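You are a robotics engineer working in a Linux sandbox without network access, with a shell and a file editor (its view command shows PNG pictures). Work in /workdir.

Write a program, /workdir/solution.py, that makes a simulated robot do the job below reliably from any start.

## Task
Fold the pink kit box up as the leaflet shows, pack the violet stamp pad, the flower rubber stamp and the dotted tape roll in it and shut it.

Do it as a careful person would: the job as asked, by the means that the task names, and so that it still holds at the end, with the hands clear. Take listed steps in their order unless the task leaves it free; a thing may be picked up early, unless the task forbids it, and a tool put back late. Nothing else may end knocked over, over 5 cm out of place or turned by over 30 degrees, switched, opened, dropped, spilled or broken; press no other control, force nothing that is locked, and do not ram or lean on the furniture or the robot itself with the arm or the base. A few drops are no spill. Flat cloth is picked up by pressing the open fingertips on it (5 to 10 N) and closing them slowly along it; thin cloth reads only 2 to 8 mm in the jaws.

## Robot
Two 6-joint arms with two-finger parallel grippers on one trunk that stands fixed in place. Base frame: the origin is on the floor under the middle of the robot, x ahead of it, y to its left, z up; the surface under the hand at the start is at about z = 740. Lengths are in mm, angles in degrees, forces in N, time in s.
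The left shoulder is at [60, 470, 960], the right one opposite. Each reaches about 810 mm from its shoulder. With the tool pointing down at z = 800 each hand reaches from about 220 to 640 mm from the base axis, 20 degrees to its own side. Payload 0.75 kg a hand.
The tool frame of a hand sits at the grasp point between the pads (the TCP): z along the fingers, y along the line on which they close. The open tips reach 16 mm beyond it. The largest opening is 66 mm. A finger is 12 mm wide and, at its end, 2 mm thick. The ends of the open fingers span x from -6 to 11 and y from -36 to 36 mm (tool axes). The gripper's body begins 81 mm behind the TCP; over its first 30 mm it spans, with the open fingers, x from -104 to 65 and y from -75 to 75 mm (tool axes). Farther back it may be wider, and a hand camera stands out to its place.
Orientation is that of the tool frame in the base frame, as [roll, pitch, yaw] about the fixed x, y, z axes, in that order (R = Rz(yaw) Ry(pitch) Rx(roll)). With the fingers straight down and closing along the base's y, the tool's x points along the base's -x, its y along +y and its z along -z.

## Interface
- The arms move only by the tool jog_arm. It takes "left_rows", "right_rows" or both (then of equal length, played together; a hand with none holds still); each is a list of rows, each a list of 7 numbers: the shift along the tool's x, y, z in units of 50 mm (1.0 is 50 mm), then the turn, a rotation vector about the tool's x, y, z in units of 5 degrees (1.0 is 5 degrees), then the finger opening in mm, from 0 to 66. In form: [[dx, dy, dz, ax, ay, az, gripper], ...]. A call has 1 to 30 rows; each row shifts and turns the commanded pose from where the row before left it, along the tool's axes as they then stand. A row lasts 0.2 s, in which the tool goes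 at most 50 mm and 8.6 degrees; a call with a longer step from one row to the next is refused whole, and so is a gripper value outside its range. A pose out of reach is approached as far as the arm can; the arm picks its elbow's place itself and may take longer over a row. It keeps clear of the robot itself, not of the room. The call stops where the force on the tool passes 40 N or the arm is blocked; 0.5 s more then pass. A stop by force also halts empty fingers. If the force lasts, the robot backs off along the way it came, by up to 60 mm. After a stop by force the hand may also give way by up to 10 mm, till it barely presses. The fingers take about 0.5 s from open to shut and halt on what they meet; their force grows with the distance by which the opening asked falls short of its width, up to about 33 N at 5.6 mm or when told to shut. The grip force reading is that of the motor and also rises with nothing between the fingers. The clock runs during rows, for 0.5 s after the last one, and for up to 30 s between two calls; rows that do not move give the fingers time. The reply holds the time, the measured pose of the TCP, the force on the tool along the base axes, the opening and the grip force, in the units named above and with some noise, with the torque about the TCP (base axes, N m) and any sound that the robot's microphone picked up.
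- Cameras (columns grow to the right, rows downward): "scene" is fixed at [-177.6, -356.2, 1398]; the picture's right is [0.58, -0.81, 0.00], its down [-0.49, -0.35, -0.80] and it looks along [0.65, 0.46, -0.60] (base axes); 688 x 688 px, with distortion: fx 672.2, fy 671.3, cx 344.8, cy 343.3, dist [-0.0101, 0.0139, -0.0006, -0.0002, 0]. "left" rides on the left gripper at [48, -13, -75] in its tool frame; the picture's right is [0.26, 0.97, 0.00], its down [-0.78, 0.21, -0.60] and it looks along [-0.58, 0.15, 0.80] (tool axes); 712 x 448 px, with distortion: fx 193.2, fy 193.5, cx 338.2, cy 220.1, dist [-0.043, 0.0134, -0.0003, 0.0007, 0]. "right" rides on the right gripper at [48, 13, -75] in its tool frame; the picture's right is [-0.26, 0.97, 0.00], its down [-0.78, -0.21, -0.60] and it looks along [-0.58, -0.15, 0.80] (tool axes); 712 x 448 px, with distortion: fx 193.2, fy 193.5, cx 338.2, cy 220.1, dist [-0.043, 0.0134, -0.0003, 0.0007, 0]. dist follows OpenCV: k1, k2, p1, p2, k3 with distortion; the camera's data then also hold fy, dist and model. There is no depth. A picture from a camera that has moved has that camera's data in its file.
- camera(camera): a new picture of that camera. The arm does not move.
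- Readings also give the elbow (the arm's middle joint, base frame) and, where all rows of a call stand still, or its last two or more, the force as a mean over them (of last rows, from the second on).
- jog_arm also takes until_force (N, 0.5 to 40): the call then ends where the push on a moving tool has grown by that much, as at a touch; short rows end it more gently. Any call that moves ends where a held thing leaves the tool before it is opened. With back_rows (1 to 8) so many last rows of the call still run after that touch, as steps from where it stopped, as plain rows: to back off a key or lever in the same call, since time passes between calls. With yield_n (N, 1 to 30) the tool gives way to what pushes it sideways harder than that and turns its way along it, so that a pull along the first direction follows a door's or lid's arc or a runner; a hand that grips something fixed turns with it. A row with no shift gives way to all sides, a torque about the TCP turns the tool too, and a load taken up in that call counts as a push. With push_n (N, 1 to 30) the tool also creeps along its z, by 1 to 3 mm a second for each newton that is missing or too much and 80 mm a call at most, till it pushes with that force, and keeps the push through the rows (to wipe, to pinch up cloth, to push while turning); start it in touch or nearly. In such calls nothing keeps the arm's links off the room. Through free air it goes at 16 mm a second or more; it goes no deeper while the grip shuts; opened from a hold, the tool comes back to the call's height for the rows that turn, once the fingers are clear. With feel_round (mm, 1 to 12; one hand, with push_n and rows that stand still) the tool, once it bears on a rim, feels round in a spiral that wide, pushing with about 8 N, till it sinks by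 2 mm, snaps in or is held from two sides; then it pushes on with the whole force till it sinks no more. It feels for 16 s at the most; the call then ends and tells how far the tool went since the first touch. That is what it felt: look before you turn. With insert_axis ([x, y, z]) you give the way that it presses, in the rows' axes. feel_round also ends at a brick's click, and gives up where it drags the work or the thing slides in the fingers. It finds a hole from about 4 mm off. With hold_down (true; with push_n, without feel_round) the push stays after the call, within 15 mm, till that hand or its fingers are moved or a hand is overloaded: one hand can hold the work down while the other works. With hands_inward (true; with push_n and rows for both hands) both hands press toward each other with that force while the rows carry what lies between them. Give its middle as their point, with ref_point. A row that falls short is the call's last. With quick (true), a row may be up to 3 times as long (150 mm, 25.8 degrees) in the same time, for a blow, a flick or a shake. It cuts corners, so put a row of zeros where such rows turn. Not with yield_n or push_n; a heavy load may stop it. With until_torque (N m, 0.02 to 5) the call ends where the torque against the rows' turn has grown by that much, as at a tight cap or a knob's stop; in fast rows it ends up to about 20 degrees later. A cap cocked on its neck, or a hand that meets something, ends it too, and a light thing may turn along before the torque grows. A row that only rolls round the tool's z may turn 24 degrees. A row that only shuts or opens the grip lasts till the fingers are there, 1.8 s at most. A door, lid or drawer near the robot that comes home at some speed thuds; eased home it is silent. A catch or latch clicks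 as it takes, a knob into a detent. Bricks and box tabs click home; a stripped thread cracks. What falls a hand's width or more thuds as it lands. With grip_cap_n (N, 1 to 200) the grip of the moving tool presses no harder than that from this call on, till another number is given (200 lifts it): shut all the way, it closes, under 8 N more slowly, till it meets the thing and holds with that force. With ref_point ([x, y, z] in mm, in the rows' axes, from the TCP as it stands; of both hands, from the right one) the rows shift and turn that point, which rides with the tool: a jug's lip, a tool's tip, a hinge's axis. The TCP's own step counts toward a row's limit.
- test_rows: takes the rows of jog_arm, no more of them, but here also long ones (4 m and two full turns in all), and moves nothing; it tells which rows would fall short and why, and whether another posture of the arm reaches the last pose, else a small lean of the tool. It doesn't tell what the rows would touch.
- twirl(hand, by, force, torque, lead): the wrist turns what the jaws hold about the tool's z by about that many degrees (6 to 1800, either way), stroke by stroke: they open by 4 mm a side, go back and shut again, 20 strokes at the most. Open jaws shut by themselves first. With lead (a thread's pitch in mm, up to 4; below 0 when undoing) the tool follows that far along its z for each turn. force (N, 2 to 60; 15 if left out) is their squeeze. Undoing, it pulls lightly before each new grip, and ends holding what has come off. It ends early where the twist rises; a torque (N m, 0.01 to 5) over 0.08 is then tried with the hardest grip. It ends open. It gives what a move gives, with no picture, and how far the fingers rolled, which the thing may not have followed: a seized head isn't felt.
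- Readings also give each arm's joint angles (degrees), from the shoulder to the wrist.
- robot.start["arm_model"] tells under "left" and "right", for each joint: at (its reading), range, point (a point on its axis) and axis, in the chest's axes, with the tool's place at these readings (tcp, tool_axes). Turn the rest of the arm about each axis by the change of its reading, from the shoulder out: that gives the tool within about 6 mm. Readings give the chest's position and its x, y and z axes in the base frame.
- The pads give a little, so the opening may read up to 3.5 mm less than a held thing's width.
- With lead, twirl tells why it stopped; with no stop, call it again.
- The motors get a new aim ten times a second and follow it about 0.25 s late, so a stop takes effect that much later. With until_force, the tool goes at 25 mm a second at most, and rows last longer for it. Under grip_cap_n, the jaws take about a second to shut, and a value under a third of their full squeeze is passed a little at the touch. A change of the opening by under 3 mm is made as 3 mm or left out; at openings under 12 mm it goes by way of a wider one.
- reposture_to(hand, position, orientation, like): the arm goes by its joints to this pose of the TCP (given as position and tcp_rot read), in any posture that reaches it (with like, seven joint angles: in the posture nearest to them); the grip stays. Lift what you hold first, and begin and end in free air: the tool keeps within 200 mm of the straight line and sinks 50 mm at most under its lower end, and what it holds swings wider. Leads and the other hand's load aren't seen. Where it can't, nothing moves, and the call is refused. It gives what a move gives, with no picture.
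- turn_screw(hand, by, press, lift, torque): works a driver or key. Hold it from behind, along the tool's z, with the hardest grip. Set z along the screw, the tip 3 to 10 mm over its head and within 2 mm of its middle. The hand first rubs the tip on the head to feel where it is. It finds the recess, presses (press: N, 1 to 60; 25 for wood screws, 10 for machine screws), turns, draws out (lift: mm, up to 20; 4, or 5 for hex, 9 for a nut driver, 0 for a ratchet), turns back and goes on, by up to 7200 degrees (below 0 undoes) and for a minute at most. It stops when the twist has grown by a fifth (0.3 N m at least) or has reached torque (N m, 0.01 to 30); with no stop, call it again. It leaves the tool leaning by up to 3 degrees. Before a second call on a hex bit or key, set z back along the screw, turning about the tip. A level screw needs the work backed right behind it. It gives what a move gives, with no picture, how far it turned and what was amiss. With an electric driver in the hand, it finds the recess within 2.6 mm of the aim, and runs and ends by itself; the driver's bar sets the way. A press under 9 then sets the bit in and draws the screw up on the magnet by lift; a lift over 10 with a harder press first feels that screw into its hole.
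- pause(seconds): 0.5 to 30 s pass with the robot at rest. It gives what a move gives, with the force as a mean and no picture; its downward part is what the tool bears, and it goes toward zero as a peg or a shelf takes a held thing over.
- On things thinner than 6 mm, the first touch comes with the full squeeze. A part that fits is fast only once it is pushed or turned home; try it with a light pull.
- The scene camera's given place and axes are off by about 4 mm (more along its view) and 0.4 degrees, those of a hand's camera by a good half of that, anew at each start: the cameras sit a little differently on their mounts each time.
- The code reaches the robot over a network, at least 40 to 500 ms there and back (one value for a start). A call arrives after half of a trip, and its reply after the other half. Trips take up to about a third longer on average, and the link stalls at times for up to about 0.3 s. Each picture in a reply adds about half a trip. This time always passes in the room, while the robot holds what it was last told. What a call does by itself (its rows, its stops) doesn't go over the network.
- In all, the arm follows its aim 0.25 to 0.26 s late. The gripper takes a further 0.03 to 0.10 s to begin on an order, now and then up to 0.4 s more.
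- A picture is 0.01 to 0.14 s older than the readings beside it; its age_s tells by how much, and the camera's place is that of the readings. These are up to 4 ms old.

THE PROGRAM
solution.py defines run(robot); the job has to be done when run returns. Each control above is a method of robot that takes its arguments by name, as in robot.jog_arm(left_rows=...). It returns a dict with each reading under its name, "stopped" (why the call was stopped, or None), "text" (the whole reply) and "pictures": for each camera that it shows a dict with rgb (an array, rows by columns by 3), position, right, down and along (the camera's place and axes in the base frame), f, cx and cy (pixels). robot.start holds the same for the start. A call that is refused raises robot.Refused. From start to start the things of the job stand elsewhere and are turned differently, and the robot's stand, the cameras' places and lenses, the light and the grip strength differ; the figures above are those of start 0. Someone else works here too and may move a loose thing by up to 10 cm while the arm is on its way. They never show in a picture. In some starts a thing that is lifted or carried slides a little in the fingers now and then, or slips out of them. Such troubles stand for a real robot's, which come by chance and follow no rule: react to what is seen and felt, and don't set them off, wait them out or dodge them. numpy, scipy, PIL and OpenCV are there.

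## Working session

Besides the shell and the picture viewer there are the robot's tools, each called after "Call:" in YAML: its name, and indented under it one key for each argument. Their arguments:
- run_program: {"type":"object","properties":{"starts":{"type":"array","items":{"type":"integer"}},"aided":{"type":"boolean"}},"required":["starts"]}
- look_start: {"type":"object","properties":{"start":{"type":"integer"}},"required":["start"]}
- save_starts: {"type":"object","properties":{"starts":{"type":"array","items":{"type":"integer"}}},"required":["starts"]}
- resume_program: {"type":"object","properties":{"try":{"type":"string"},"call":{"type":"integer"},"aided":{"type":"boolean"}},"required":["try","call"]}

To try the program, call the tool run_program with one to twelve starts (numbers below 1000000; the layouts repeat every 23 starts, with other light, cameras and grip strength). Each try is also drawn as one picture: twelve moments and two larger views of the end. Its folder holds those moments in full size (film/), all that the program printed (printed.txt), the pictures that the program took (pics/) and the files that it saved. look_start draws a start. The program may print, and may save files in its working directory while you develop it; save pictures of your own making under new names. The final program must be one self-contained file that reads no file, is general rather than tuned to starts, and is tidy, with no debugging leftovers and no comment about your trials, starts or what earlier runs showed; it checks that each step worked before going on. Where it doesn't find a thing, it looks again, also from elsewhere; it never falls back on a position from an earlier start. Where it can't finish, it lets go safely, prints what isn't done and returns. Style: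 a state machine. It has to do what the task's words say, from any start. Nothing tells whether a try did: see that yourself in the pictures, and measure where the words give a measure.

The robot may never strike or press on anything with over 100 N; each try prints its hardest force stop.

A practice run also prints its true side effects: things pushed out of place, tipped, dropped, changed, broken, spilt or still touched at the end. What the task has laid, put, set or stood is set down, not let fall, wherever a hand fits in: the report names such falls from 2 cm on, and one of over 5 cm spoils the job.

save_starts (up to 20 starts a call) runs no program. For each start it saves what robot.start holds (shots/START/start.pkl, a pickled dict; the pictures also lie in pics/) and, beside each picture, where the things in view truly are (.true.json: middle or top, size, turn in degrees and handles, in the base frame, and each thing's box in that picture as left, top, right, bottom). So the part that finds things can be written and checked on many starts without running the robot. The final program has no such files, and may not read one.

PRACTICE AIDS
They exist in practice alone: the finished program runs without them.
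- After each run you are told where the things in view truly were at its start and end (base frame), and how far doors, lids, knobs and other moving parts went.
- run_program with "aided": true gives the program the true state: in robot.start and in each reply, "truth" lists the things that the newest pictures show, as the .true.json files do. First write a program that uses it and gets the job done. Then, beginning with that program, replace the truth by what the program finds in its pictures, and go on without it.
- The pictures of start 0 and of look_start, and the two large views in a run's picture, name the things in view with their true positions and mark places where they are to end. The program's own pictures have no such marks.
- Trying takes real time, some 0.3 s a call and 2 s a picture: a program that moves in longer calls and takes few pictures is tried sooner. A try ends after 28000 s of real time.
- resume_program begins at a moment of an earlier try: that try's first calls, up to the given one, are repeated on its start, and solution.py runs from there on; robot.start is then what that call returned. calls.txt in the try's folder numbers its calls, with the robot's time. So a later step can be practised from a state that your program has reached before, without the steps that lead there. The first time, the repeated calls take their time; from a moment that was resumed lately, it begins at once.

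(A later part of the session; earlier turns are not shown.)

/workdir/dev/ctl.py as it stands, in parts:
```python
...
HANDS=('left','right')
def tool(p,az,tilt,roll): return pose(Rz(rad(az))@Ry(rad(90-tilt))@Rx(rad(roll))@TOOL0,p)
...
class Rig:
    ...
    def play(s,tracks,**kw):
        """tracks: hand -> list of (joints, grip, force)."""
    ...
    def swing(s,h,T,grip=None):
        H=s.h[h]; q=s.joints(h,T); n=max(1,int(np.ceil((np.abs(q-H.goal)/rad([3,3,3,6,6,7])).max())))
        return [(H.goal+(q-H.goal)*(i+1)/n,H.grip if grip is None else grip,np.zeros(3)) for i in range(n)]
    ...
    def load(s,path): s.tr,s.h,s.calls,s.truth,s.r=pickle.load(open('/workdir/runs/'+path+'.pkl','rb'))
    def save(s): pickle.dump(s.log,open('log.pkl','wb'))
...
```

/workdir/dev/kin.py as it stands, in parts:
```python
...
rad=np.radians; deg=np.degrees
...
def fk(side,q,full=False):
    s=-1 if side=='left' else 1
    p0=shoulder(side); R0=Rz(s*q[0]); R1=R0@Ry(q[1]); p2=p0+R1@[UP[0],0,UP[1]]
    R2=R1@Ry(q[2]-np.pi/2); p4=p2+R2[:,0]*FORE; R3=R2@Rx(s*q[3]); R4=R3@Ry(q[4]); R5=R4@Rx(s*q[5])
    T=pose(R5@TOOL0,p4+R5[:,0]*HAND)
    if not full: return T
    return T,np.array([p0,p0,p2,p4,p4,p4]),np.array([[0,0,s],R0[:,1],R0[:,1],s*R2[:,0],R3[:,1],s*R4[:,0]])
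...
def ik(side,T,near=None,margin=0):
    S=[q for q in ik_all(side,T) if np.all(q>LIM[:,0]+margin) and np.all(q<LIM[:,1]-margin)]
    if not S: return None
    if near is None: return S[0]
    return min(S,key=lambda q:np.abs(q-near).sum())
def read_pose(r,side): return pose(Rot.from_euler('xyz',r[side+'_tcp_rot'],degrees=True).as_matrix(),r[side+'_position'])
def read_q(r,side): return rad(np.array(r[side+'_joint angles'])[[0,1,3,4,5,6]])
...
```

Call:
resume_program:
  try: "006_start14"
  call: 47
  aided: true

```text
start 14: the program ran to its end; ended at 113 s after 42 calls; force stops 0; side effects: kit box is still touched; picture: runs/008_start14/film.png
truly, at the start (base frame, mm): pink kit box middle [384.0, 52.0, 741.0], turned 2.0 degrees; violet stamp pad middle [471.0, -300.0, 748.0], turned -111.0 degrees; pink kit box inside top [384.0, 54.0, 743.0], turned 2.0 degrees; flower rubber stamp middle [364.0, -185.0, 749.0], turned 26.0 degrees; dotted tape roll middle [495.0, -175.0, 749.0], turned -4.0 degrees; pink kit box left side middle [268.0, 48.0, 741.0], turned to 0.0 degrees (shut 90.0, open 0.0); pink kit box left back ear middle [265.0, 144.0, 741.0], turned to 0.0 degrees (shut 90.0, open 0.0); pink kit box back wall middle [381.0, 148.0, 741.0], turned to -0.0 degrees (shut 90.0, open 0.0); pink kit box inner wall middle [390.0, -99.0, 741.0], turned to -0.0 degrees (shut 90.0, open 0.0); pink kit box left front ear middle [272.0, -49.0, 741.0], turned to -0.0 degrees (shut 90.0, open 0.0); pink kit box wall top middle [389.0, -72.0, 741.0], turned to -0.0 degrees (shut 90.0, open 0.0); pink kit box left lid wing middle [272.0, 239.0, 741.0], turned to 0.0 degrees (shut 90.0, open 0.0); pink kit box front wall middle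 [388.0, -44.0, 741.0], turned to -0.0 degrees (shut 90.0, open 0.0); pink kit box lid middle [378.0, 239.0, 741.0], turned to -0.0 degrees (shut 90.0, open 0.0); pink kit box right side middle [500.0, 56.0, 741.0], turned to 0.0 degrees (shut 90.0, open 0.0); pink kit box right back ear middle [497.0, 152.0, 741.0], turned to 0.0 degrees (shut 90.0, open 0.0)
truly, at the end (base frame, mm): pink kit box middle [379.0, 54.0, 741.0], turned 0.0 degrees; violet stamp pad middle [471.0, -300.0, 748.0], turned -111.0 degrees; pink kit box inside top [379.0, 56.0, 743.0], turned 0.0 degrees; flower rubber stamp middle [364.0, -185.0, 749.0], turned 26.0 degrees; dotted tape roll middle [495.0, -175.0, 749.0], turned -4.0 degrees; pink kit box back wall middle [379.0, 150.0, 742.0], turned to 0.0 degrees (shut 90.0, open 0.0); pink kit box right front ear middle [495.0, -44.0, 742.0], turned to 0.0 degrees (shut 90.0, open 0.0); pink kit box right side middle [495.0, 54.0, 741.0], turned to 0.0 degrees (shut 90.0, open 0.0); pink kit box left side middle [263.0, 54.0, 742.0], turned to 0.0 degrees (shut 90.0, open 0.0); pink kit box left back ear middle [263.0, 150.0, 742.0], turned to 0.0 degrees (shut 90.0, open 0.0); pink kit box right back ear middle [495.0, 150.0, 742.0], turned to 0.0 degrees (shut 90.0, open 0.0); pink kit box front wall middle [379.0, -42.0, 742.0], turned to 0.0 degrees (shut 90.0, open 0.0); pink kit box lid middle [380.0, 241.0, 742.0], turned to -0.0 degrees (shut 90.0, open 0.0); pink kit box wall top middle [379.0, -70.0, 742.0], turned to -0.0 degrees (shut 90.0, open 0.0); pink kit box left front ear middle [263.0, -43.0, 742.0], turned to 0.0 degrees (shut 90.0, open 0.0); pink kit box left lid wing middle [274.0, 245.0, 742.0], turned to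 0.0 degrees (shut 90.0, open 0.0)
truly, parts that move: pink kit box left side turns from 90 (shut) to 0 (open) degrees: 0 at the start, 0 to 0 on the way, 0 at the end; pink kit box left back ear turns from 90 (shut) to 0 (open) degrees: 0 at the start, 0 to 0 on the way, 0 at the end; pink kit box back wall turns from 90 (shut) to 0 (open) degrees: -0 at the start, -0 to -0 on the way, 0 at the end; pink kit box inner wall turns from 90 (shut) to 0 (open) degrees: -0 at the start, -0 to -0 on the way, -0 at the end; pink kit box left front ear turns from 90 (shut) to 0 (open) degrees: -0 at the start, -0 to -0 on the way, 0 at the end; pink kit box wall top turns from 90 (shut) to 0 (open) degrees: -0 at the start, -0 to -0 on the way, -0 at the end; pink kit box left lid wing turns from 90 (shut) to 0 (open) degrees: 0 at the start, 0 to 0 on the way, 0 at the end; pink kit box front wall turns from 90 (shut) to 0 (open) degrees: -0 at the start, -0 to -0 on the way, 0 at the end
[-1.4  4.4 -0.8]
z 6 [148.5 -53.   15.8] [-13.8 -10.5   4.3]
z 3 [150.  -52.3  13.1] [-10.6  -8.5   4.5]
z 1 [149.5 -52.5  11.1] [-11.3  -8.    5.1]
z -1 [149.6 -52.3   7.6] [-13.5  -9.9   5.3]
z -3 [149.3 -52.5   5.7] [-11.2  -8.6   5.8]
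z -5 [149.2 -52.3   3.9] [-11.7  -8.4   4.7]
MARK edge call 60 time 87.9
x 144 [147.3 -53.4   1. ] [14.   9.4 -5.6]
x 141 [144.4 -55.7   0.6] [15.3  9.9 -4.6]
x 138 [143.  -56.5   0.7] [15.4 10.  -4.7]
x 134 [140.1 -57.7   0.7] [15.7  9.3 -5. ]
x 130 [138.3 -58.8   0.7] [15.8  8.3 -6.3]
x 125 [135.7 -60.7   1. ] [17.   9.8 -4.9]
x 120 [133.4 -62.9   1.2] [17.  10.  -7.1]
MARK push call 68 time 94.5
4 [127.4 -47.4   6.1] [-12.8  -8.9   4. ] {'right side': 1.4} [379.0, 54.0, 741.0]
8 [125.3 -48.6   3.9] [12.6  9.8 -5.6] {} [379.0, 54.0, 741.0]
14 [121.2 -51.    3.8] [ 2.4  2.  -4.7] {} [379.0, 54.0, 741.0]
22 [120.6 -51.1   9.1] [14.6 10.1 -6.5] {} [379.0, 54.0, 741.0]
32 [117.5 -51.3  15.5] [14.3  9.  -6.4] {} [379.0, 54.0, 741.0]
45 [112.5 -54.5  23.2] [14.  10.1 -6.4] {} [379.0, 54.0, 741.0]
60 [104.7 -57.2  29.9] [13.3  9.4 -5.3] {} [379.0, 54.0, 741.0]
75 [ 97.  -60.8  35.4] [12.3  6.9 -5.3] {} [379.0, 54.0, 741.0]
90 [ 88.1 -62.3  38.2] [12.   8.7 -5.7] {} [379.0, 54.0, 741.0]
MARK up call 86 time 110.3
{}
{}
```

```bash
cd /workdir; cat > solution.py <<'E'
import sys; sys.path.insert(0,'/workdir/dev')
import ctl
from ctl import *
def run(robot):
    g=Rig(robot); ctl.DEAD[:]=0
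    try: work(g)
    finally: g.save()
def work(g):
    for P in ([300,300,900,0],[420,200,860,10],[480,170,830,40]):
        g.play({h:g.swing(h,tool([P[0],P[1]*s,P[2]],-45*s,P[3],0)) for h,s in (('left',1),('right',-1))})
        q0={h:g.h[h].goal.copy() for h in HANDS}; g.log[-1]['tag']='start'
        for a in (2,1.6,1.2,.8,.4,0,-.4,-1.2,-2,-1.6,-1.2,-.8,-.4,0,.4,1.2,2):
            g.play({h:[(q0[h]+rad(a)*np.array([1,1,-1,1,1,1]),66,np.zeros(3))]*4 for h in HANDS}); g.log[-1]['tag']=a
E
cat > tmp/k.py <<'E'
import sys,glob; sys.path[:0]=['/workdir','/workdir/dev']
from kin import *
np.set_printoptions(precision=2,suppress=True,linewidth=200,sign=' ',floatmode='fixed')
for run in sys.argv[1:]:
  L=[e for e in pickle.load(open(f'runs/{run}/log.pkl','rb')) if 'tag' in e]
  for h in ['left','right']:
    for k in range(3):
        E=[];Tq=[]
        for e in L[18*k+1:18*k+18]:
            T=read_pose(e['r'],h); q=read_q(e['r'],h); qc=ik(h,e['h'][h]['cmd'],q); _,P,A=fk(h,q,True)
            F=np.array(e['r'].get(h+'_mean force')); M=np.array(e['r'][h+'_wrist_torque'])
            E.append(deg(qc-q));Tq.append(-(np.cross(A,P[3]-P)@F/1000+A@M))
        E=np.array(E);Tq=np.array(Tq); up=E[[0,15,16]].mean(0); dn=E[[6,7,8]].mean(0)
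        kp=[np.polyfit(E[:,j],Tq[:,j],1)[0]*57.3 for j in range(6)]
        print(run,h,k,'dead',np.abs(up-dn)/2,'mid',(up+dn)/2,'kp',np.round(kp),'tau mid',(Tq[[0,15,16,6,7,8]].mean(0))[:3])
        if k==2 and h=='right' and run==sys.argv[1]: print(np.c_[E,Tq[:,:3]])
E
```

```text
(no output)
```

Call:
run_program:
  starts: [14,4]

```text
start 14: the program ran to its end; ended at 89 s after 54 calls; force stops 0; side effects: none; picture: runs/009_start14/film.png
truly, at the start (base frame, mm): pink kit box middle [384.0, 52.0, 741.0], turned 2.0 degrees; violet stamp pad middle [471.0, -300.0, 748.0], turned -111.0 degrees; pink kit box inside top [384.0, 54.0, 743.0], turned 2.0 degrees; flower rubber stamp middle [364.0, -185.0, 749.0], turned 26.0 degrees; dotted tape roll middle [495.0, -175.0, 749.0], turned -4.0 degrees; pink kit box left side middle [268.0, 48.0, 741.0], turned to 0.0 degrees (shut 90.0, open 0.0); pink kit box left back ear middle [265.0, 144.0, 741.0], turned to 0.0 degrees (shut 90.0, open 0.0); pink kit box back wall middle [381.0, 148.0, 741.0], turned to -0.0 degrees (shut 90.0, open 0.0); pink kit box inner wall middle [390.0, -99.0, 741.0], turned to -0.0 degrees (shut 90.0, open 0.0); pink kit box left front ear middle [272.0, -49.0, 741.0], turned to -0.0 degrees (shut 90.0, open 0.0); pink kit box wall top middle [389.0, -72.0, 741.0], turned to -0.0 degrees (shut 90.0, open 0.0); pink kit box left lid wing middle [272.0, 239.0, 741.0], turned to 0.0 degrees (shut 90.0, open 0.0); pink kit box front wall middle [388.0, -44.0, 741.0], turned to -0.0 degrees (shut 90.0, open 0.0); pink kit box lid middle [378.0, 239.0, 741.0], turned to -0.0 degrees (shut 90.0, open 0.0); pink kit box right side middle [500.0, 56.0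, 741.0], turned to 0.0 degrees (shut 90.0, open 0.0); pink kit box right back ear middle [497.0, 152.0, 741.0], turned to 0.0 degrees (shut 90.0, open 0.0)
truly, at the end (base frame, mm): pink kit box middle [384.0, 52.0, 741.0], turned 2.0 degrees; violet stamp pad middle [471.0, -300.0, 748.0], turned -111.0 degrees; pink kit box inside top [384.0, 54.0, 743.0], turned 2.0 degrees; flower rubber stamp middle [364.0, -185.0, 749.0], turned 26.0 degrees; dotted tape roll middle [495.0, -175.0, 749.0], turned -4.0 degrees; pink kit box right back ear middle [497.0, 152.0, 741.0], turned to 0.0 degrees (shut 90.0, open 0.0); pink kit box inner wall middle [390.0, -99.0, 741.0], turned to -0.0 degrees (shut 90.0, open 0.0); pink kit box right lid wing middle [483.0, 246.0, 741.0], turned to 0.0 degrees (shut 90.0, open 0.0); pink kit box back wall middle [381.0, 148.0, 741.0], turned to -0.0 degrees (shut 90.0, open 0.0); pink kit box right side middle [500.0, 56.0, 741.0], turned to 0.0 degrees (shut 90.0, open 0.0); pink kit box right front ear middle [504.0, -41.0, 741.0], turned to -0.0 degrees (shut 90.0, open 0.0); pink kit box wall top middle [389.0, -72.0, 741.0], turned to -0.0 degrees (shut 90.0, open 0.0); pink kit box lid middle [378.0, 239.0, 741.0], turned to -0.0 degrees (shut 90.0, open 0.0); pink kit box front wall middle [388.0, -44.0, 741.0], turned to -0.0 degrees (shut 90.0, open 0.0); pink kit box lid flap middle [375.0, 326.0, 741.0], turned to 0.0 degrees (shut 90.0, open 0.0); pink kit box left back ear middle [265.0, 144.0, 741.0], turned to 0.0 degrees (shut 90.0, open 0.0)
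truly, parts that move: pink kit box left side turns from 90 (shut) to 0 (open) degrees: 0 at the start, 0 to 0 on the way, 0 at the end; pink kit box left back ear turns from 90 (shut) to 0 (open) degrees: 0 at the start, 0 to 0 on the way, 0 at the end; pink kit box back wall turns from 90 (shut) to 0 (open) degrees: -0 at the start, -0 to -0 on the way, -0 at the end; pink kit box inner wall turns from 90 (shut) to 0 (open) degrees: -0 at the start, -0 to -0 on the way, -0 at the end; pink kit box left front ear turns from 90 (shut) to 0 (open) degrees: -0 at the start, -0 to -0 on the way, -0 at the end; pink kit box wall top turns from 90 (shut) to 0 (open) degrees: -0 at the start, -0 to -0 on the way, -0 at the end; pink kit box left lid wing turns from 90 (shut) to 0 (open) degrees: 0 at the start, 0 to 0 on the way, 0 at the end; pink kit box front wall turns from 90 (shut) to 0 (open) degrees: -0 at the start, -0 to -0 on the way, -0 at the end

start 4: the program ran to its end; ended at 94 s after 54 calls; force stops 0; side effects: none; picture: runs/009_start4/film.png
truly, at the start (base frame, mm): pink kit box middle [392.0, 9.0, 741.0], turned -3.0 degrees; violet stamp pad middle [444.0, -259.0, 748.0], turned 48.0 degrees; pink kit box inside top [392.0, 10.0, 743.0], turned -3.0 degrees; flower rubber stamp middle [455.0, -347.0, 749.0], turned 93.0 degrees; dotted tape roll middle [534.0, -282.0, 749.0], turned 161.0 degrees; pink kit box inner wall middle [385.0, -143.0, 741.0], turned to -0.0 degrees (shut 90.0, open 0.0); pink kit box left side middle [276.0, 14.0, 741.0], turned to 0.0 degrees (shut 90.0, open 0.0); pink kit box back wall middle [396.0, 105.0, 741.0], turned to -0.0 degrees (shut 90.0, open 0.0); pink kit box wall top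 middle [387.0, -115.0, 741.0], turned to -0.0 degrees (shut 90.0, open 0.0); pink kit box left back ear middle [280.0, 109.0, 741.0], turned to 0.0 degrees (shut 90.0, open 0.0); pink kit box front wall middle [388.0, -87.0, 741.0], turned to -0.0 degrees (shut 90.0, open 0.0); pink kit box left front ear middle [272.0, -84.0, 741.0], turned to -0.0 degrees (shut 90.0, open 0.0); pink kit box right side middle [508.0, 4.0, 741.0], turned to 0.0 degrees (shut 90.0, open 0.0); pink kit box right back ear middle [512.0, 99.0, 741.0], turned to 0.0 degrees (shut 90.0, open 0.0); pink kit box lid middle [400.0, 196.0, 741.0], turned to -0.0 degrees (shut 90.0, open 0.0); pink kit box left lid wing middle [295.0, 203.0, 741.0], turned to 0.0 degrees (shut 90.0, open 0.0)
truly, at the end (base frame, mm): pink kit box middle [392.0, 9.0, 741.0], turned -3.0 degrees; violet stamp pad middle [444.0, -259.0, 748.0], turned 48.0 degrees; pink kit box inside top [392.0, 10.0, 743.0], turned -3.0 degrees; flower rubber stamp middle [455.0, -347.0, 749.0], turned 93.0 degrees; dotted tape roll middle [534.0, -282.0, 749.0], turned 161.0 degrees; pink kit box right front ear middle [504.0, -94.0, 741.0], turned to -0.0 degrees (shut 90.0, open 0.0); pink kit box right lid wing middle [506.0, 194.0, 741.0], turned to 0.0 degrees (shut 90.0, open 0.0); pink kit box right back ear middle [512.0, 99.0, 741.0], turned to 0.0 degrees (shut 90.0, open 0.0); pink kit box inner wall middle [385.0, -143.0, 741.0], turned to -0.0 degrees (shut 90.0, open 0.0); pink kit box wall top middle [387.0, -115.0, 741.0], turned to -0.0 degrees (shut 90.0, open 0.0); pink kit box lid middle [400.0, 196.0, 741.0], turned to -0.0 degrees (shut 90.0, open 0.0); pink kit box front wall middle [388.0, -87.0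, 741.0], turned to -0.0 degrees (shut 90.0, open 0.0); pink kit box back wall middle [396.0, 105.0, 741.0], turned to -0.0 degrees (shut 90.0, open 0.0); pink kit box lid flap middle [404.0, 282.0, 741.0], turned to 0.0 degrees (shut 90.0, open 0.0); pink kit box right side middle [508.0, 4.0, 741.0], turned to 0.0 degrees (shut 90.0, open 0.0); pink kit box left lid wing middle [295.0, 203.0, 741.0], turned to 0.0 degrees (shut 90.0, open 0.0)
truly, parts that move: pink kit box inner wall turns from 90 (shut) to 0 (open) degrees: -0 at the start, -0 to -0 on the way, -0 at the end; pink kit box left side turns from 90 (shut) to 0 (open) degrees: 0 at the start, 0 to 0 on the way, 0 at the end; pink kit box back wall turns from 90 (shut) to 0 (open) degrees: -0 at the start, -0 to -0 on the way, -0 at the end; pink kit box wall top turns from 90 (shut) to 0 (open) degrees: -0 at the start, -0 to -0 on the way, -0 at the end; pink kit box left back ear turns from 90 (shut) to 0 (open) degrees: 0 at the start, 0 to 0 on the way, 0 at the end; pink kit box front wall turns from 90 (shut) to 0 (open) degrees: -0 at the start, -0 to -0 on the way, -0 at the end; pink kit box left front ear turns from 90 (shut) to 0 (open) degrees: -0 at the start, -0 to -0 on the way, -0 at the end; pink kit box right side turns from 90 (shut) to 0 (open) degrees: 0 at the start, 0 to 0 on the way, 0 at the end
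```

```bash
cd /workdir; python3 tmp/k.py 009_start14 009_start4
```

```text
009_start14 left 0 dead [ 0.18  0.43  0.47  0.23  0.07  0.12] mid [ 0.06  0.17 -0.28 -0.67  0.18  0.46] kp [  41.00  120.00  116.00   17.00   19.00   14.00] tau mid [-0.04 -0.26 -0.12]
009_start14 left 1 dead [ 0.20  0.67  0.48  0.13  0.10  0.17] mid [-0.01 -0.21 -0.22 -0.57 -0.05  0.36] kp [  51.00  136.00  131.00   13.00   38.00   18.00] tau mid [ 0.02 -0.48 -0.23]
009_start14 left 2 dead [ 0.18  0.67  0.50  0.05  0.10  0.07] mid [-0.08 -0.28 -0.10 -0.72 -0.31  0.39] kp [ 29.00 174.00  93.00   0.00   5.00  -0.00] tau mid [-0.04 -0.43 -0.13]
009_start14 right 0 dead [ 0.18  0.52  0.47  0.12  0.15  0.13] mid [-0.07  0.02 -0.08 -0.02  0.13  0.14] kp [  40.00  126.00  123.00   21.00   11.00   21.00] tau mid [ 0.00 -0.37 -0.18]
009_start14 right 1 dead [ 0.18  0.73  0.53  0.17  0.25  0.03] mid [ 0.01 -0.24  0.03 -0.10 -0.17  0.19] kp [  36.00  133.00  108.00   11.00   23.00   11.00] tau mid [ 0.01 -0.47 -0.16]
009_start14 right 2 dead [ 0.22  0.62  0.40  0.57  0.13  0.63] mid [-0.15 -0.26  0.04  0.53 -0.15 -0.67] kp [ 26.00 183.00  74.00   0.00   6.00  -0.00] tau mid [-0.10 -0.37 -0.03]
[[ 0.14  0.32 -0.40 -1.13 -0.01  1.09 -0.06  1.91 -0.39]
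 [-0.26 -0.08  0.00  1.67 -0.21 -1.51 -0.10  0.11 -0.51]
 [-0.46 -0.48  0.40 -0.03 -0.01 -0.11 -0.13 -0.92  0.60]
 [-0.26 -0.78  0.50  0.47 -0.41 -0.61 -0.12 -2.10  0.37]
 [-0.26 -0.98  0.40  0.37 -0.51 -0.91 -0.18 -2.51  0.65]
 [-0.16 -0.98  0.40 -1.63 -0.61  1.49 -0.25 -2.33  0.74]
 [-0.36 -0.88  0.40  0.67 -0.21 -0.81 -0.21 -2.93  0.26]
 [-0.36 -0.88  0.40 -0.03 -0.31 -0.41 -0.13 -2.22  0.83]
 [-0.36 -0.88  0.50  2.67 -0.31 -2.71 -0.17 -2.49  0.28]
 [ 0.04 -0.48  0.10  2.27 -0.51 -2.11  0.08 -1.05 -0.11]
 [ 0.14 -0.08 -0.20  0.37 -0.21 -0.51  0.06  0.42 -0.25]
 [ 0.14  0.32 -0.30 -0.13 -0.11  0.29  0.21  1.16 -0.70]
 [ 0.04  0.42 -0.50 -1.33 -0.01  1.39  0.09  1.67 -0.58]
 [ 0.14  0.42 -0.30  0.87 -0.31 -0.71  0.12  1.46 -0.90]
 [ 0.24  0.42 -0.40 -0.53 -0.11  0.39  0.08  1.96 -0.45]
 [-0.06  0.32 -0.20  1.97 -0.21 -2.01 -0.04  1.66 -0.73]
 [ 0.14  0.42 -0.50 -0.93  0.19  0.79 -0.00  1.88 -0.44]]
009_start4 left 0 dead [ 0.20  0.40  0.47  0.12  0.20  0.13] mid [ 0.24  0.40 -0.35 -0.65  0.34  0.84] kp [  36.00  139.00  129.00   12.00   15.00   14.00] tau mid [-0.01 -0.25 -0.13]
009_start4 left 1 dead [ 0.23  0.65  0.58  0.12  0.25  0.22] mid [ 0.06  0.17 -0.32 -0.65  0.03  0.58] kp [  36.00  126.00   91.00   17.00   15.00   17.00] tau mid [-0.00 -0.42 -0.16]
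009_start4 left 2 dead [ 0.20  0.72  0.40  1.23  0.10  0.90] mid [ 0.00  0.00 -0.23 -2.67 -0.41  2.53] kp [ 32.00 164.00  88.00   4.00   5.00  -4.00] tau mid [-0.05 -0.32 -0.01]
009_start4 right 0 dead [ 0.13  0.43  0.55  0.23  0.22  0.03] mid [-0.09  0.04 -0.03  0.13 -0.01 -0.16] kp [  35.00  138.00  124.00   19.00   23.00   13.00] tau mid [-0.01 -0.35 -0.16]
009_start4 right 1 dead [ 0.18  0.65  0.43  0.17  0.07  0.22] mid [-0.06 -0.36  0.03  0.20 -0.15 -0.19] kp [  34.00  140.00  125.00   21.00   19.00   12.00] tau mid [-0.05 -0.44 -0.20]
009_start4 right 2 dead [ 0.22  0.67  0.48  0.02  0.17  0.15] mid [ 0.05 -0.28  0.19  2.08 -0.21 -1.96] kp [ 28.00 180.00  84.00   1.00  14.00  -0.00] tau mid [-0.00 -0.25 -0.03]
```

```bash
cd /workdir; ls; ls dev runs; wc -l dev/*.py; cat dev/kin.py
```

```text
dev
lib.py
mont.py
pics
runs
shots
solution.py
start0
tmp
dev:
__pycache__
ctl.py
flat.py
kin.py
model.py
rob.py
track.py

runs:
003_start14
004_start14
004_start4
005_start14
006_start14
007_start14
008_start14
009_start14
009_start4
   95 dev/ctl.py
   41 dev/flat.py
   50 dev/kin.py
   45 dev/model.py
   48 dev/rob.py
  134 dev/track.py
  413 total
import numpy as np, cv2, pickle
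from scipy.spatial.transform import Rotation as Rot
rad=np.radians; deg=np.degrees
def rv(v): return cv2.Rodrigues(np.asarray(v,float))[0]
def logr(R): return Rot.from_matrix(R).as_rotvec()
def Rx(a): c,s=np.cos(a),np.sin(a); return np.array([[1,0,0],[0,c,-s],[0,s,c]])
def Ry(a): c,s=np.cos(a),np.sin(a); return np.array([[c,0,s],[0,1,0],[-s,0,c]])
def Rz(a): c,s=np.cos(a),np.sin(a); return np.array([[c,-s,0],[s,c,0],[0,0,1]])
def unit(v): v=np.asarray(v,float); return v/np.linalg.norm(v)
def pose(R=np.eye(3),p=(0,0,0)):
    T=np.eye(4); T[:3,:3]=R; T[:3,3]=p; return T
def inv(T): return pose(T[:3,:3].T,-T[:3,:3].T@T[:3,3])
def app(T,P): return np.asarray(P,float)@T[:3,:3].T+T[:3,3]
def frame(z,y):
    z=unit(z); y=np.asarray(y,float); y=unit(y-z*(y@z)); return np.stack([np.cross(y,z),y,z],1)
UP=np.array([59.55,300.]); FORE=300.; HAND=199.7
LIM=rad([[-175,175],[-104,70],[2,178],[-175,175],[-105,126],[-175,175]])
TOOL0=np.array([[0,0,1.],[0,1,0],[-1,0,0]])
def shoulder(side): return np.array([60.,470. if side=='left' else -470.,960.])
def fk(side,q,full=False):
    s=-1 if side=='left' else 1
    p0=shoulder(side); R0=Rz(s*q[0]); R1=R0@Ry(q[1]); p2=p0+R1@[UP[0],0,UP[1]]
    R2=R1@Ry(q[2]-np.pi/2); p4=p2+R2[:,0]*FORE; R3=R2@Rx(s*q[3]); R4=R3@Ry(q[4]); R5=R4@Rx(s*q[5])
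    T=pose(R5@TOOL0,p4+R5[:,0]*HAND)
    if not full: return T
    return T,np.array([p0,p0,p2,p4,p4,p4]),np.array([[0,0,s],R0[:,1],R0[:,1],s*R2[:,0],R3[:,1],s*R4[:,0]])
def jac(side,q):
    T,P,A=fk(side,q,True); return np.vstack([np.cross(A,T[:3,3]-P).T,A.T])
def ik_all(side,T):
    s=-1 if side=='left' else 1
    w=T[:3,3]-T[:3,2]*HAND-shoulder(side); r=np.hypot(w[0],w[1]); d=np.hypot(r,w[2]); L=np.hypot(*UP)
    c=(L*L+d*d-FORE**2)/(2*L*d)
    if abs(c)>=1: return []
    el=np.arctan2(w[2],r)+np.arccos(c); q1=np.arctan2(UP[1],UP[0])-el
    f=np.arctan2(L*np.sin(el)-w[2],r-L*np.cos(el)); q2=f-q1+np.pi/2; yaw=np.arctan2(w[1],w[0])
    M=(Rz(yaw)@Ry(f)).T@T[:3,:3]@TOOL0.T; out=[]
    for g in (1,-1):
        b=g*np.arccos(np.clip(M[0,0],-1,1)); a=np.arctan2(g*M[1,0],-g*M[2,0]); c=np.arctan2(g*M[0,1],g*M[0,2])
        out.append(np.array([s*yaw,q1,q2,s*a,b,s*c]))
    return out
def ik(side,T,near=None,margin=0):
    S=[q for q in ik_all(side,T) if np.all(q>LIM[:,0]+margin) and np.all(q<LIM[:,1]-margin)]
    if not S: return None
    if near is None: return S[0]
    return min(S,key=lambda q:np.abs(q-near).sum())
def read_pose(r,side): return pose(Rot.from_euler('xyz',r[side+'_tcp_rot'],degrees=True).as_matrix(),r[side+'_position'])
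def read_q(r,side): return rad(np.array(r[side+'_joint angles'])[[0,1,3,4,5,6]])
def cam_pose(c):
    U,_,V=np.linalg.svd(np.stack([c['right'],c['down'],c['along']],1)); return pose(U@V,c['position'])
def lerp(A,B,t): return pose(A[:3,:3]@rv(t*logr(A[:3,:3].T@B[:3,:3])),A[:3,3]+t*(B[:3,3]-A[:3,3]))
```

```bash
cd /workdir; cat dev/model.py dev/track.py
```

```text
from kin import *
HALF=1.4
def mir(P): return [(-x,y) for x,y in P[::-1]]
_side=[(91.5,-68.3),(141,-68.3),(141,68.3),(91.5,68.3)]
_be=[(95,68.3),(139,68.3),(139,105.5),(128.7,125),(95,125)]
_fe=[(95,-68.3),(95,-128.8),(129,-128.8),(139,-108),(139,-68.3)]
_wing=[(87,127.3),(96,129.3),(105.3,135.6),(116,148.7),(128,172),(128,231),(87,247.5)]
PANELS={
 'base':(None,None,None,[(-91.5,-71.5),(91.5,-71.5),(91.5,71.5),(-91.5,71.5)]),
 'right side':('base',(91.5,0),(0,-1),_side),'left side':('base',(-91.5,0),(0,1),mir(_side)),
 'right back ear':('right side',(0,68.3),(1,0),_be),'left back ear':('left side',(0,68.3),(1,0),mir(_be)),
 'right front ear':('right side',(0,-68.3),(-1,0),_fe),'left front ear':('left side',(0,-68.3),(-1,0),mir(_fe)),
 'front wall':('base',(0,-71.5),(-1,0),[(-92,-120.7),(92,-120.7),(92,-71.5),(-92,-71.5)]),
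 'wall top':('front wall',(0,-120.7),(-1,0),[(-88.5,-127.3),(88.5,-127.3),(88.5,-120.7),(-88.5,-120.7)]),
 'inner wall':('wall top',(0,-127.3),(-1,0),[(-86,-174.8),(-68,-174.8),(-66,-177.8),(-35,-177.8),(-33,-174.8),(33,-174.8),(35,-177.8),(66,-177.8),(68,-174.8),(86,-174.8),(88.5,-127.3),(-88.5,-127.3)]),
 'back wall':('base',(0,71.5),(1,0),[(-92,71.5),(92,71.5),(92,120.7),(-92,120.7)]),
 'lid':('back wall',(0,120.7),(1,0),[(-87.8,120.7),(87.8,120.7),(87.8,254.1),(-87.8,254.1)]),
 'right lid wing':('lid',(87,0),(0,-1),_wing),'left lid wing':('lid',(-87,0),(0,1),mir(_wing)),
 'lid flap':('lid',(0,253.3),(1,0),[(-82.4,253.3),(82.4,253.3),(70.4,294.3),(-70.4,294.3)]),
}
NAMES=list(PANELS)
def panel_poses(B,ang):
    out={}
    for n,(par,piv,ax,_) in PANELS.items():
        if par is None: out[n]=B; continue
        R=rv(np.array([*ax,0.])*rad(ang.get(n,0))); p=np.array([*piv,0.])
        out[n]=out[par]@pose(R,p-R@p)
    return out
def project(cam,C,P):
    d=app(inv(C),P); z=np.where(d[...,2]<3,np.nan,d[...,2]); x=d[...,0]/z; y=d[...,1]/z
    k1,k2,p1,p2,k3=cam['dist']; r2=x*x+y*y; f=1+k1*r2+k2*r2*r2+k3*r2**3
    return np.stack([cam['f']*(x*f+2*p1*x*y+p2*(r2+2*x*x))+cam['cx'],cam['fy']*(y*f+p1*(r2+2*y*y)+2*p2*x*y)+cam['cy']],-1)
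def rays(cam,C,uv):
    K=np.array([[cam['f'],0,cam['cx']],[0,cam['fy'],cam['cy']],[0,0,1]])
    xy=cv2.undistortPointsIter(np.asarray(uv,float).reshape(-1,1,2),K,np.array(cam['dist'],float),None,None,(cv2.TERM_CRITERIA_COUNT,30,0))[:,0]
    return np.c_[xy,np.ones(len(xy))]@C[:3,:3].T
def inside(poly,xy):
    a=np.array(poly,float); b=np.roll(a,-1,0); x=xy[:,0:1]; y=xy[:,1:2]
    with np.errstate(all='ignore'):
        return (((a[:,1]>y)!=(b[:,1]>y))&(x<a[:,0]+(y-a[:,1])*(b[:,0]-a[:,0])/(b[:,1]-a[:,1]))).sum(1)%2==1
def draw(img,cam,C,B,ang,col=(0,0,255),S=1):
    for n,T in panel_poses(B,ang).items():
        P=np.array(PANELS[n][3]); Q=np.roll(P,-1,0); t=np.linspace(0,1,8)[None,:,None]
        L=(P[:,None]*(1-t)+Q[:,None]*t).reshape(-1,2); uv=project(cam,C,app(T,np.c_[L,np.zeros(len(L))]))
        if np.all(np.isfinite(uv)) and np.abs(uv).max()<5000: cv2.polylines(img,[np.round(((uv+.5)*S-.5)*16).astype(np.int32)],True,col,1,cv2.LINE_AA,4)
from model import *
from scipy.ndimage import map_coordinates
HINGES=NAMES[1:]
ARM={'left':0,'right':12}; SCENE=24; BOX=30; ANG=36; SHAKE=50; NX=56
def lineage(n): return [] if n=='base' else lineage(PANELS[n][0])+[HINGES.index(n)]
def edge_samples(step=5):
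    P=[];N=[];K=[];E=[]
    for k,(n,(_,_,_,poly)) in enumerate(PANELS.items()):
        a=np.array(poly,float); b=np.roll(a,-1,0)
        for j,(p,q) in enumerate(zip(a,b)):
            L=np.linalg.norm(q-p)
            if L<8: continue
            for t in np.linspace(3/L,1-3/L,max(1,int(L/step))):
                P.append([*(p+t*(q-p)),0]);N.append([(q[1]-p[1])/L,(p[0]-q[0])/L,0]);K.append(k);E.append(20*k+j)
    return np.array(P),np.array(N),np.array(K),np.array(E)
EP,EN,EK,EE=edge_samples()
CARRIES=np.array([[j in lineage(n) for j in range(len(HINGES))] for n in NAMES])
FINGER_EDGES=[((-1.6,.2,16),(-23.7,6.3,-45),14),((7.9,4.1,16),(16.4,21.2,-25),12),((0,.1,16.3),(6,.1,16.3),3)]
def sample(img,uv,order=1): return map_coordinates(img,[uv[...,1],uv[...,0]],order=order,mode='nearest')
def peak(d,s):
    j=np.clip(d.argmax(1),1,d.shape[1]-2); i=np.arange(len(j)); a,b,c=d[i,j-1],d[i,j],d[i,j+1]
    return s[j]+(s[1]-s[0])*np.clip(.5*(a-c)/np.minimum(a-2*b+c,-1e-9),-.5,.5),b
def hits(poses,eye,X):
    """For rays from eye through X: the ray parameter (1 at X) at which each panel is hit, or inf."""
    out=np.full((len(X),len(NAMES)),np.inf)
    for k,n in enumerate(NAMES):
        Ti=inv(poses[n]); e=app(Ti,eye); x=app(Ti,X)
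        with np.errstate(all='ignore'): t=e[2]/(e[2]-x[:,2])
        t=np.where(np.isfinite(t),t,-1); ok=(t>0)&inside(PANELS[n][3],(e+t[:,None]*(x-e))[:,:2]); out[ok,k]=t[ok]
    return out
class View:
    def __init__(s,name,pic,r):
        s.name=name; s.pic=pic; s.C=cam_pose(pic)
        f=cv2.GaussianBlur(pic['rgb'].astype(np.float32),(0,0),.6); tot=f.sum(-1)
        s.pink=(f[...,0]-f[...,1])/(tot+20); s.lum=tot/3
        lit=s.lum[s.pink>.04]; s.level=np.percentile(lit,70) if len(lit)>50 else 120
        s.dark=cv2.dilate(((s.lum<.5*s.level)&(s.pink<.05)|(s.lum<.25*s.level)).astype(np.uint8),np.ones((3,3)))
        if name in ARM: s.q=read_q(r,name); s.T=read_pose(r,name); s.width=r[name+'_gripper_width']
class Tracker:
    def __init__(s):
        s.x=np.zeros(NX); s.x[BOX+2]=741.4
        arm=[*rad([1.5,1.5,1.5,3,3,3]),2.5,2.5,3,*rad([.2]*3)]
        s.P=np.diag(np.array(arm*2+[5,5,5,*rad([.5]*3)]+[10,10,1,1e-4,1e-4,rad(3)]+[1e-4]*14+[0]*6)**2)
    def box(s,x=None):
        x=s.x if x is None else x; return pose(Rz(x[BOX+5])@Ry(x[BOX+4])@Rx(x[BOX+3]),x[BOX:BOX+3])
    def angles(s,x=None): return dict(zip(HINGES,deg((s.x if x is None else x)[ANG:SHAKE])))
    def poses(s,x=None): return panel_poses(s.box(x),s.angles(x))
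    def reset(s,i,value,sigma):
        if value is not None: s.x[i]=value
        s.P[i,:]=0; s.P[:,i]=0; s.P[i,i]=sigma**2
    def expect(s,name,angle,sigma): s.reset(ANG+HINGES.index(name),None if angle is None else rad(angle),rad(sigma))
    def slipped(s,mm,turn):
        for i,v in ((BOX,mm),(BOX+1,mm),(BOX+5,rad(turn))): s.P[i,i]+=v*v
    def offsets(s,h): return s.x[ARM[h]:ARM[h]+6]
    def true_pose(s,h,q,T,x=None):
        x=s.x if x is None else x; return fk(h,q+x[ARM[h]:ARM[h]+6])@inv(fk(h,q))@T
    def mount(s,v,x):
        m=x[ARM[v.name]+6:ARM[v.name]+12]; return pose(p=m[:3])@inv(v.T)@v.C@pose(rv(m[3:]))
    def camera(s,v,x=None):
        x=s.x if x is None else x
        C=s.true_pose(v.name,v.q,v.T,x)@s.mount(v,x) if v.name in ARM else v.C@pose(rv(x[SCENE+3:SCENE+6]),x[SCENE:SCENE+3])
        return C@pose(rv(x[SHAKE+3:]),x[SHAKE:SHAKE+3])
    def twists(s,f,x,idx):
        """Small motions (in its own axes) of the frame f(x) per unit of each listed state."""
        Fi=inv(f(x)); out=np.zeros((6,NX))
        for i in idx:
            y=x.copy(); y[i]+=1e-5; D=Fi@f(y); out[:,i]=np.array([*D[:3,3],D[2,1],D[0,2],D[1,0]])/1e-5
        return out
    def normals(s,v,C,X,tangent,outward):
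        uv=project(v.pic,C,X); G=np.stack([project(v.pic,C,X+.01*e)-uv for e in np.eye(3)],-1)/.01
        t=np.einsum('nij,nj->ni',G,tangent); n=np.c_[t[:,1],-t[:,0]]; n/=np.linalg.norm(n,axis=1)[:,None]+1e-12
        g=np.einsum('ni,nij->nj',n,G); sg=np.where((g*outward).sum(1)<0,-1,1)[:,None]
        return uv,n*sg,g*sg
    def camera_rows(s,C,X,g,tw): return -np.c_[g@C[:3,:3],np.cross(X-C[:3,3],g)@C[:3,:3]]@tw
    def finger_edges(s,v,x,reach):
        X=[];Tn=[];O=[]
        for side in (-1,1):
            for a,b,n in FINGER_EDGES:
                a,b,c=[np.array([p[0],side*(p[1]+v.width/2),p[2]]) for p in (a,b,(3,1,0))]
                for t in np.linspace(.07,.97,n): X.append(a+t*(b-a)); Tn.append(unit(b-a)); O.append(c)
        X=np.array(X); C=s.mount(v,x); uv,n,g=s.normals(v,C,X,np.array(Tn),X-np.array(O))
        sg=np.sign((n*(uv-project(v.pic,C,np.array(O)))).sum(1))[:,None]; n=n*sg; g=g*sg
        o=np.arange(-reach-1.5,reach+1.6,.5); pr=sample(v.lum,uv[:,None]+n[:,None]*o[:,None])
        e,st=peak((pr[:,4:]-pr[:,:-4])/(pr[:,:-4]+30),o[2:-2]); ok=st>.35; k=ARM[v.name]+6
        return s.camera_rows(C,X,g,s.twists(lambda y:s.mount(v,y),x,range(k,k+6)))[ok],e[ok],np.full(ok.sum(),3.)
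    def box_edges(s,v,x,P,least):
        C=s.camera(v,x); eye=C[:3,3]; poses=s.poses(x); T=np.array([poses[n] for n in NAMES])[EK]; R=T[:,:3,:3]
        mid=np.einsum('nij,nj->ni',R,EP)+T[:,:3,3]; m=np.einsum('nij,nj->ni',R,EN); up=R[:,:,2]; look=eye-mid
        face=np.sign((look*up).sum(1)); rim=(look*m).sum(1)>0
        X=mid+up*(HALF*face*np.where(rim,-1,1))[:,None]; tan=np.cross(up,m)
        out=np.cross(tan,look); out/=np.linalg.norm(out,axis=1)[:,None]; out*=np.sign((out*(m+(X-mid))).sum(1))[:,None]
        uv,n,g=s.normals(v,C,X,tan,out); H,W=v.lum.shape; dist=np.linalg.norm(look,axis=1); px=np.linalg.norm(g,axis=1)
        ok=np.isfinite(px)&(uv[:,0]>4)&(uv[:,0]<W-5)&(uv[:,1]>4)&(uv[:,1]<H-5)&((look@C[:3,2])<-.35*dist)
        for gap in (np.full(len(px),2.),np.maximum(4/px,4)):
            i=np.where(ok)[0]; ok[i]=~np.isfinite(hits(poses,eye,X[i]+out[i]*gap[i,None])).any(1)
        X,uv,n,g,K,E=X[ok],uv[ok],n[ok],g[ok],EK[ok],EE[ok]
        own=range(ARM[v.name],ARM[v.name]+12) if v.name in ARM else range(SCENE,SCENE+6)
        J=s.camera_rows(C,X,g,s.twists(lambda y:s.camera(v,y),x,[*own,*range(SHAKE,NX)]))
        J-=s.camera_rows(s.box(x),X,g,s.twists(s.box,x,range(BOX,ANG)))
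        for j,name in enumerate(HINGES):
            _,piv,ax,_=PANELS[name]; F=poses[name]
            J[:,ANG+j]=CARRIES[K,j]*(np.cross(F[:3,:3]@[*ax,0],X-app(F,[*piv,0]))*g).sum(1)
        reach=np.clip(least*np.sqrt(((J@P)*J).sum(1)),2.5,40)
        if not len(X): return J,reach,reach,None
        o=np.arange(-np.ceil(reach.max())-2,np.ceil(reach.max())+2.1,.5); S=uv[:,None]+n[:,None]*o[:,None]
        pr=sample(v.pink,S); dk=sample(v.dark,S,0); o=o[2:-2]
        d=np.where((dk[:,:-4]+dk[:,4:]>0)|(pr[:,:-4]<.01)|(pr[:,4:]>.03)|(np.abs(o)>reach[:,None]+1),0,pr[:,:-4]-pr[:,4:])
        e,st=peak(d*(1-.3*np.abs(o)/(reach[:,None]+1)),o); ok=st>.03
        count=np.bincount(E[ok],minlength=E.max()+1)[E]; w=4/(1+count/4)
        return J[ok],e[ok],w[ok],dict(uv=uv,n=n,e=e,ok=ok,K=K,reach=reach)
    def update(s,views,fingers=False,shake=1.):
        for v in views:
            for i,sg in enumerate([.3]*3+[rad(.08)]*3): s.reset(SHAKE+i,0,sg*shake)
            x0=s.x.copy(); x=x0.copy(); A=np.linalg.inv(s.P); mind=[3,2.5,1.7,1.2,.8,.5,.3,.15,.05]
            for k,span in enumerate(mind):
                J,e,w,info=s.box_edges(v,x,s.P,span); tol=np.maximum(info['reach'][info['ok']]/5,.5) if info else e
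                if fingers:
                    Jf,ef,wf=s.finger_edges(v,x,max(2,12-2*k)); J=np.r_[J,Jf]; e=np.r_[e,ef]; w=np.r_[w,wf]; tol=np.r_[tol,np.full(len(ef),max(.5,2.5-.5*k))]
                d=np.zeros(NX)
                for _ in range(8):
                    r=e-J@d; ww=w/(1+(r/tol)**2)**(1 if k<4 else 2)*(.5/tol)**(1 if k<4 else 2)
                    Hs=J.T@(J*ww[:,None])+A; d=np.linalg.solve(Hs,J.T@(ww*e)-A@(x-x0))
                x=x+d
            s.x=x; P=np.linalg.inv(Hs); s.P=(P+P.T)/2; v.info=info; v.x=x.copy(); r=e-J@d
            v.good=int((np.abs(r)<1).sum()); v.found=len(r)
    def sigma(s,name): return deg(np.sqrt(s.P[(ANG+HINGES.index(name),)*2]))
def overlay(tr,v,S=1,gamma=.8):
    im=cv2.resize((255*(v.pic['rgb'][...,::-1]/255.)**gamma).astype(np.uint8),None,fx=S,fy=S,interpolation=cv2.INTER_CUBIC); x=getattr(v,'x',tr.x)
    draw(im,v.pic,tr.camera(v,x),tr.box(x),tr.angles(x),(255,80,0),S)
    f=getattr(v,'info',None)
    if f:
        for p,ok,e in zip(f['uv']+f['n']*f['e'][:,None]*f['ok'][:,None],f['ok'],f['e']):
            if ok: cv2.circle(im,tuple(int(a) for a in (p+.5)*S),1,(0,255,255) if abs(e)<1 else (0,0,255),-1)
    return im
```

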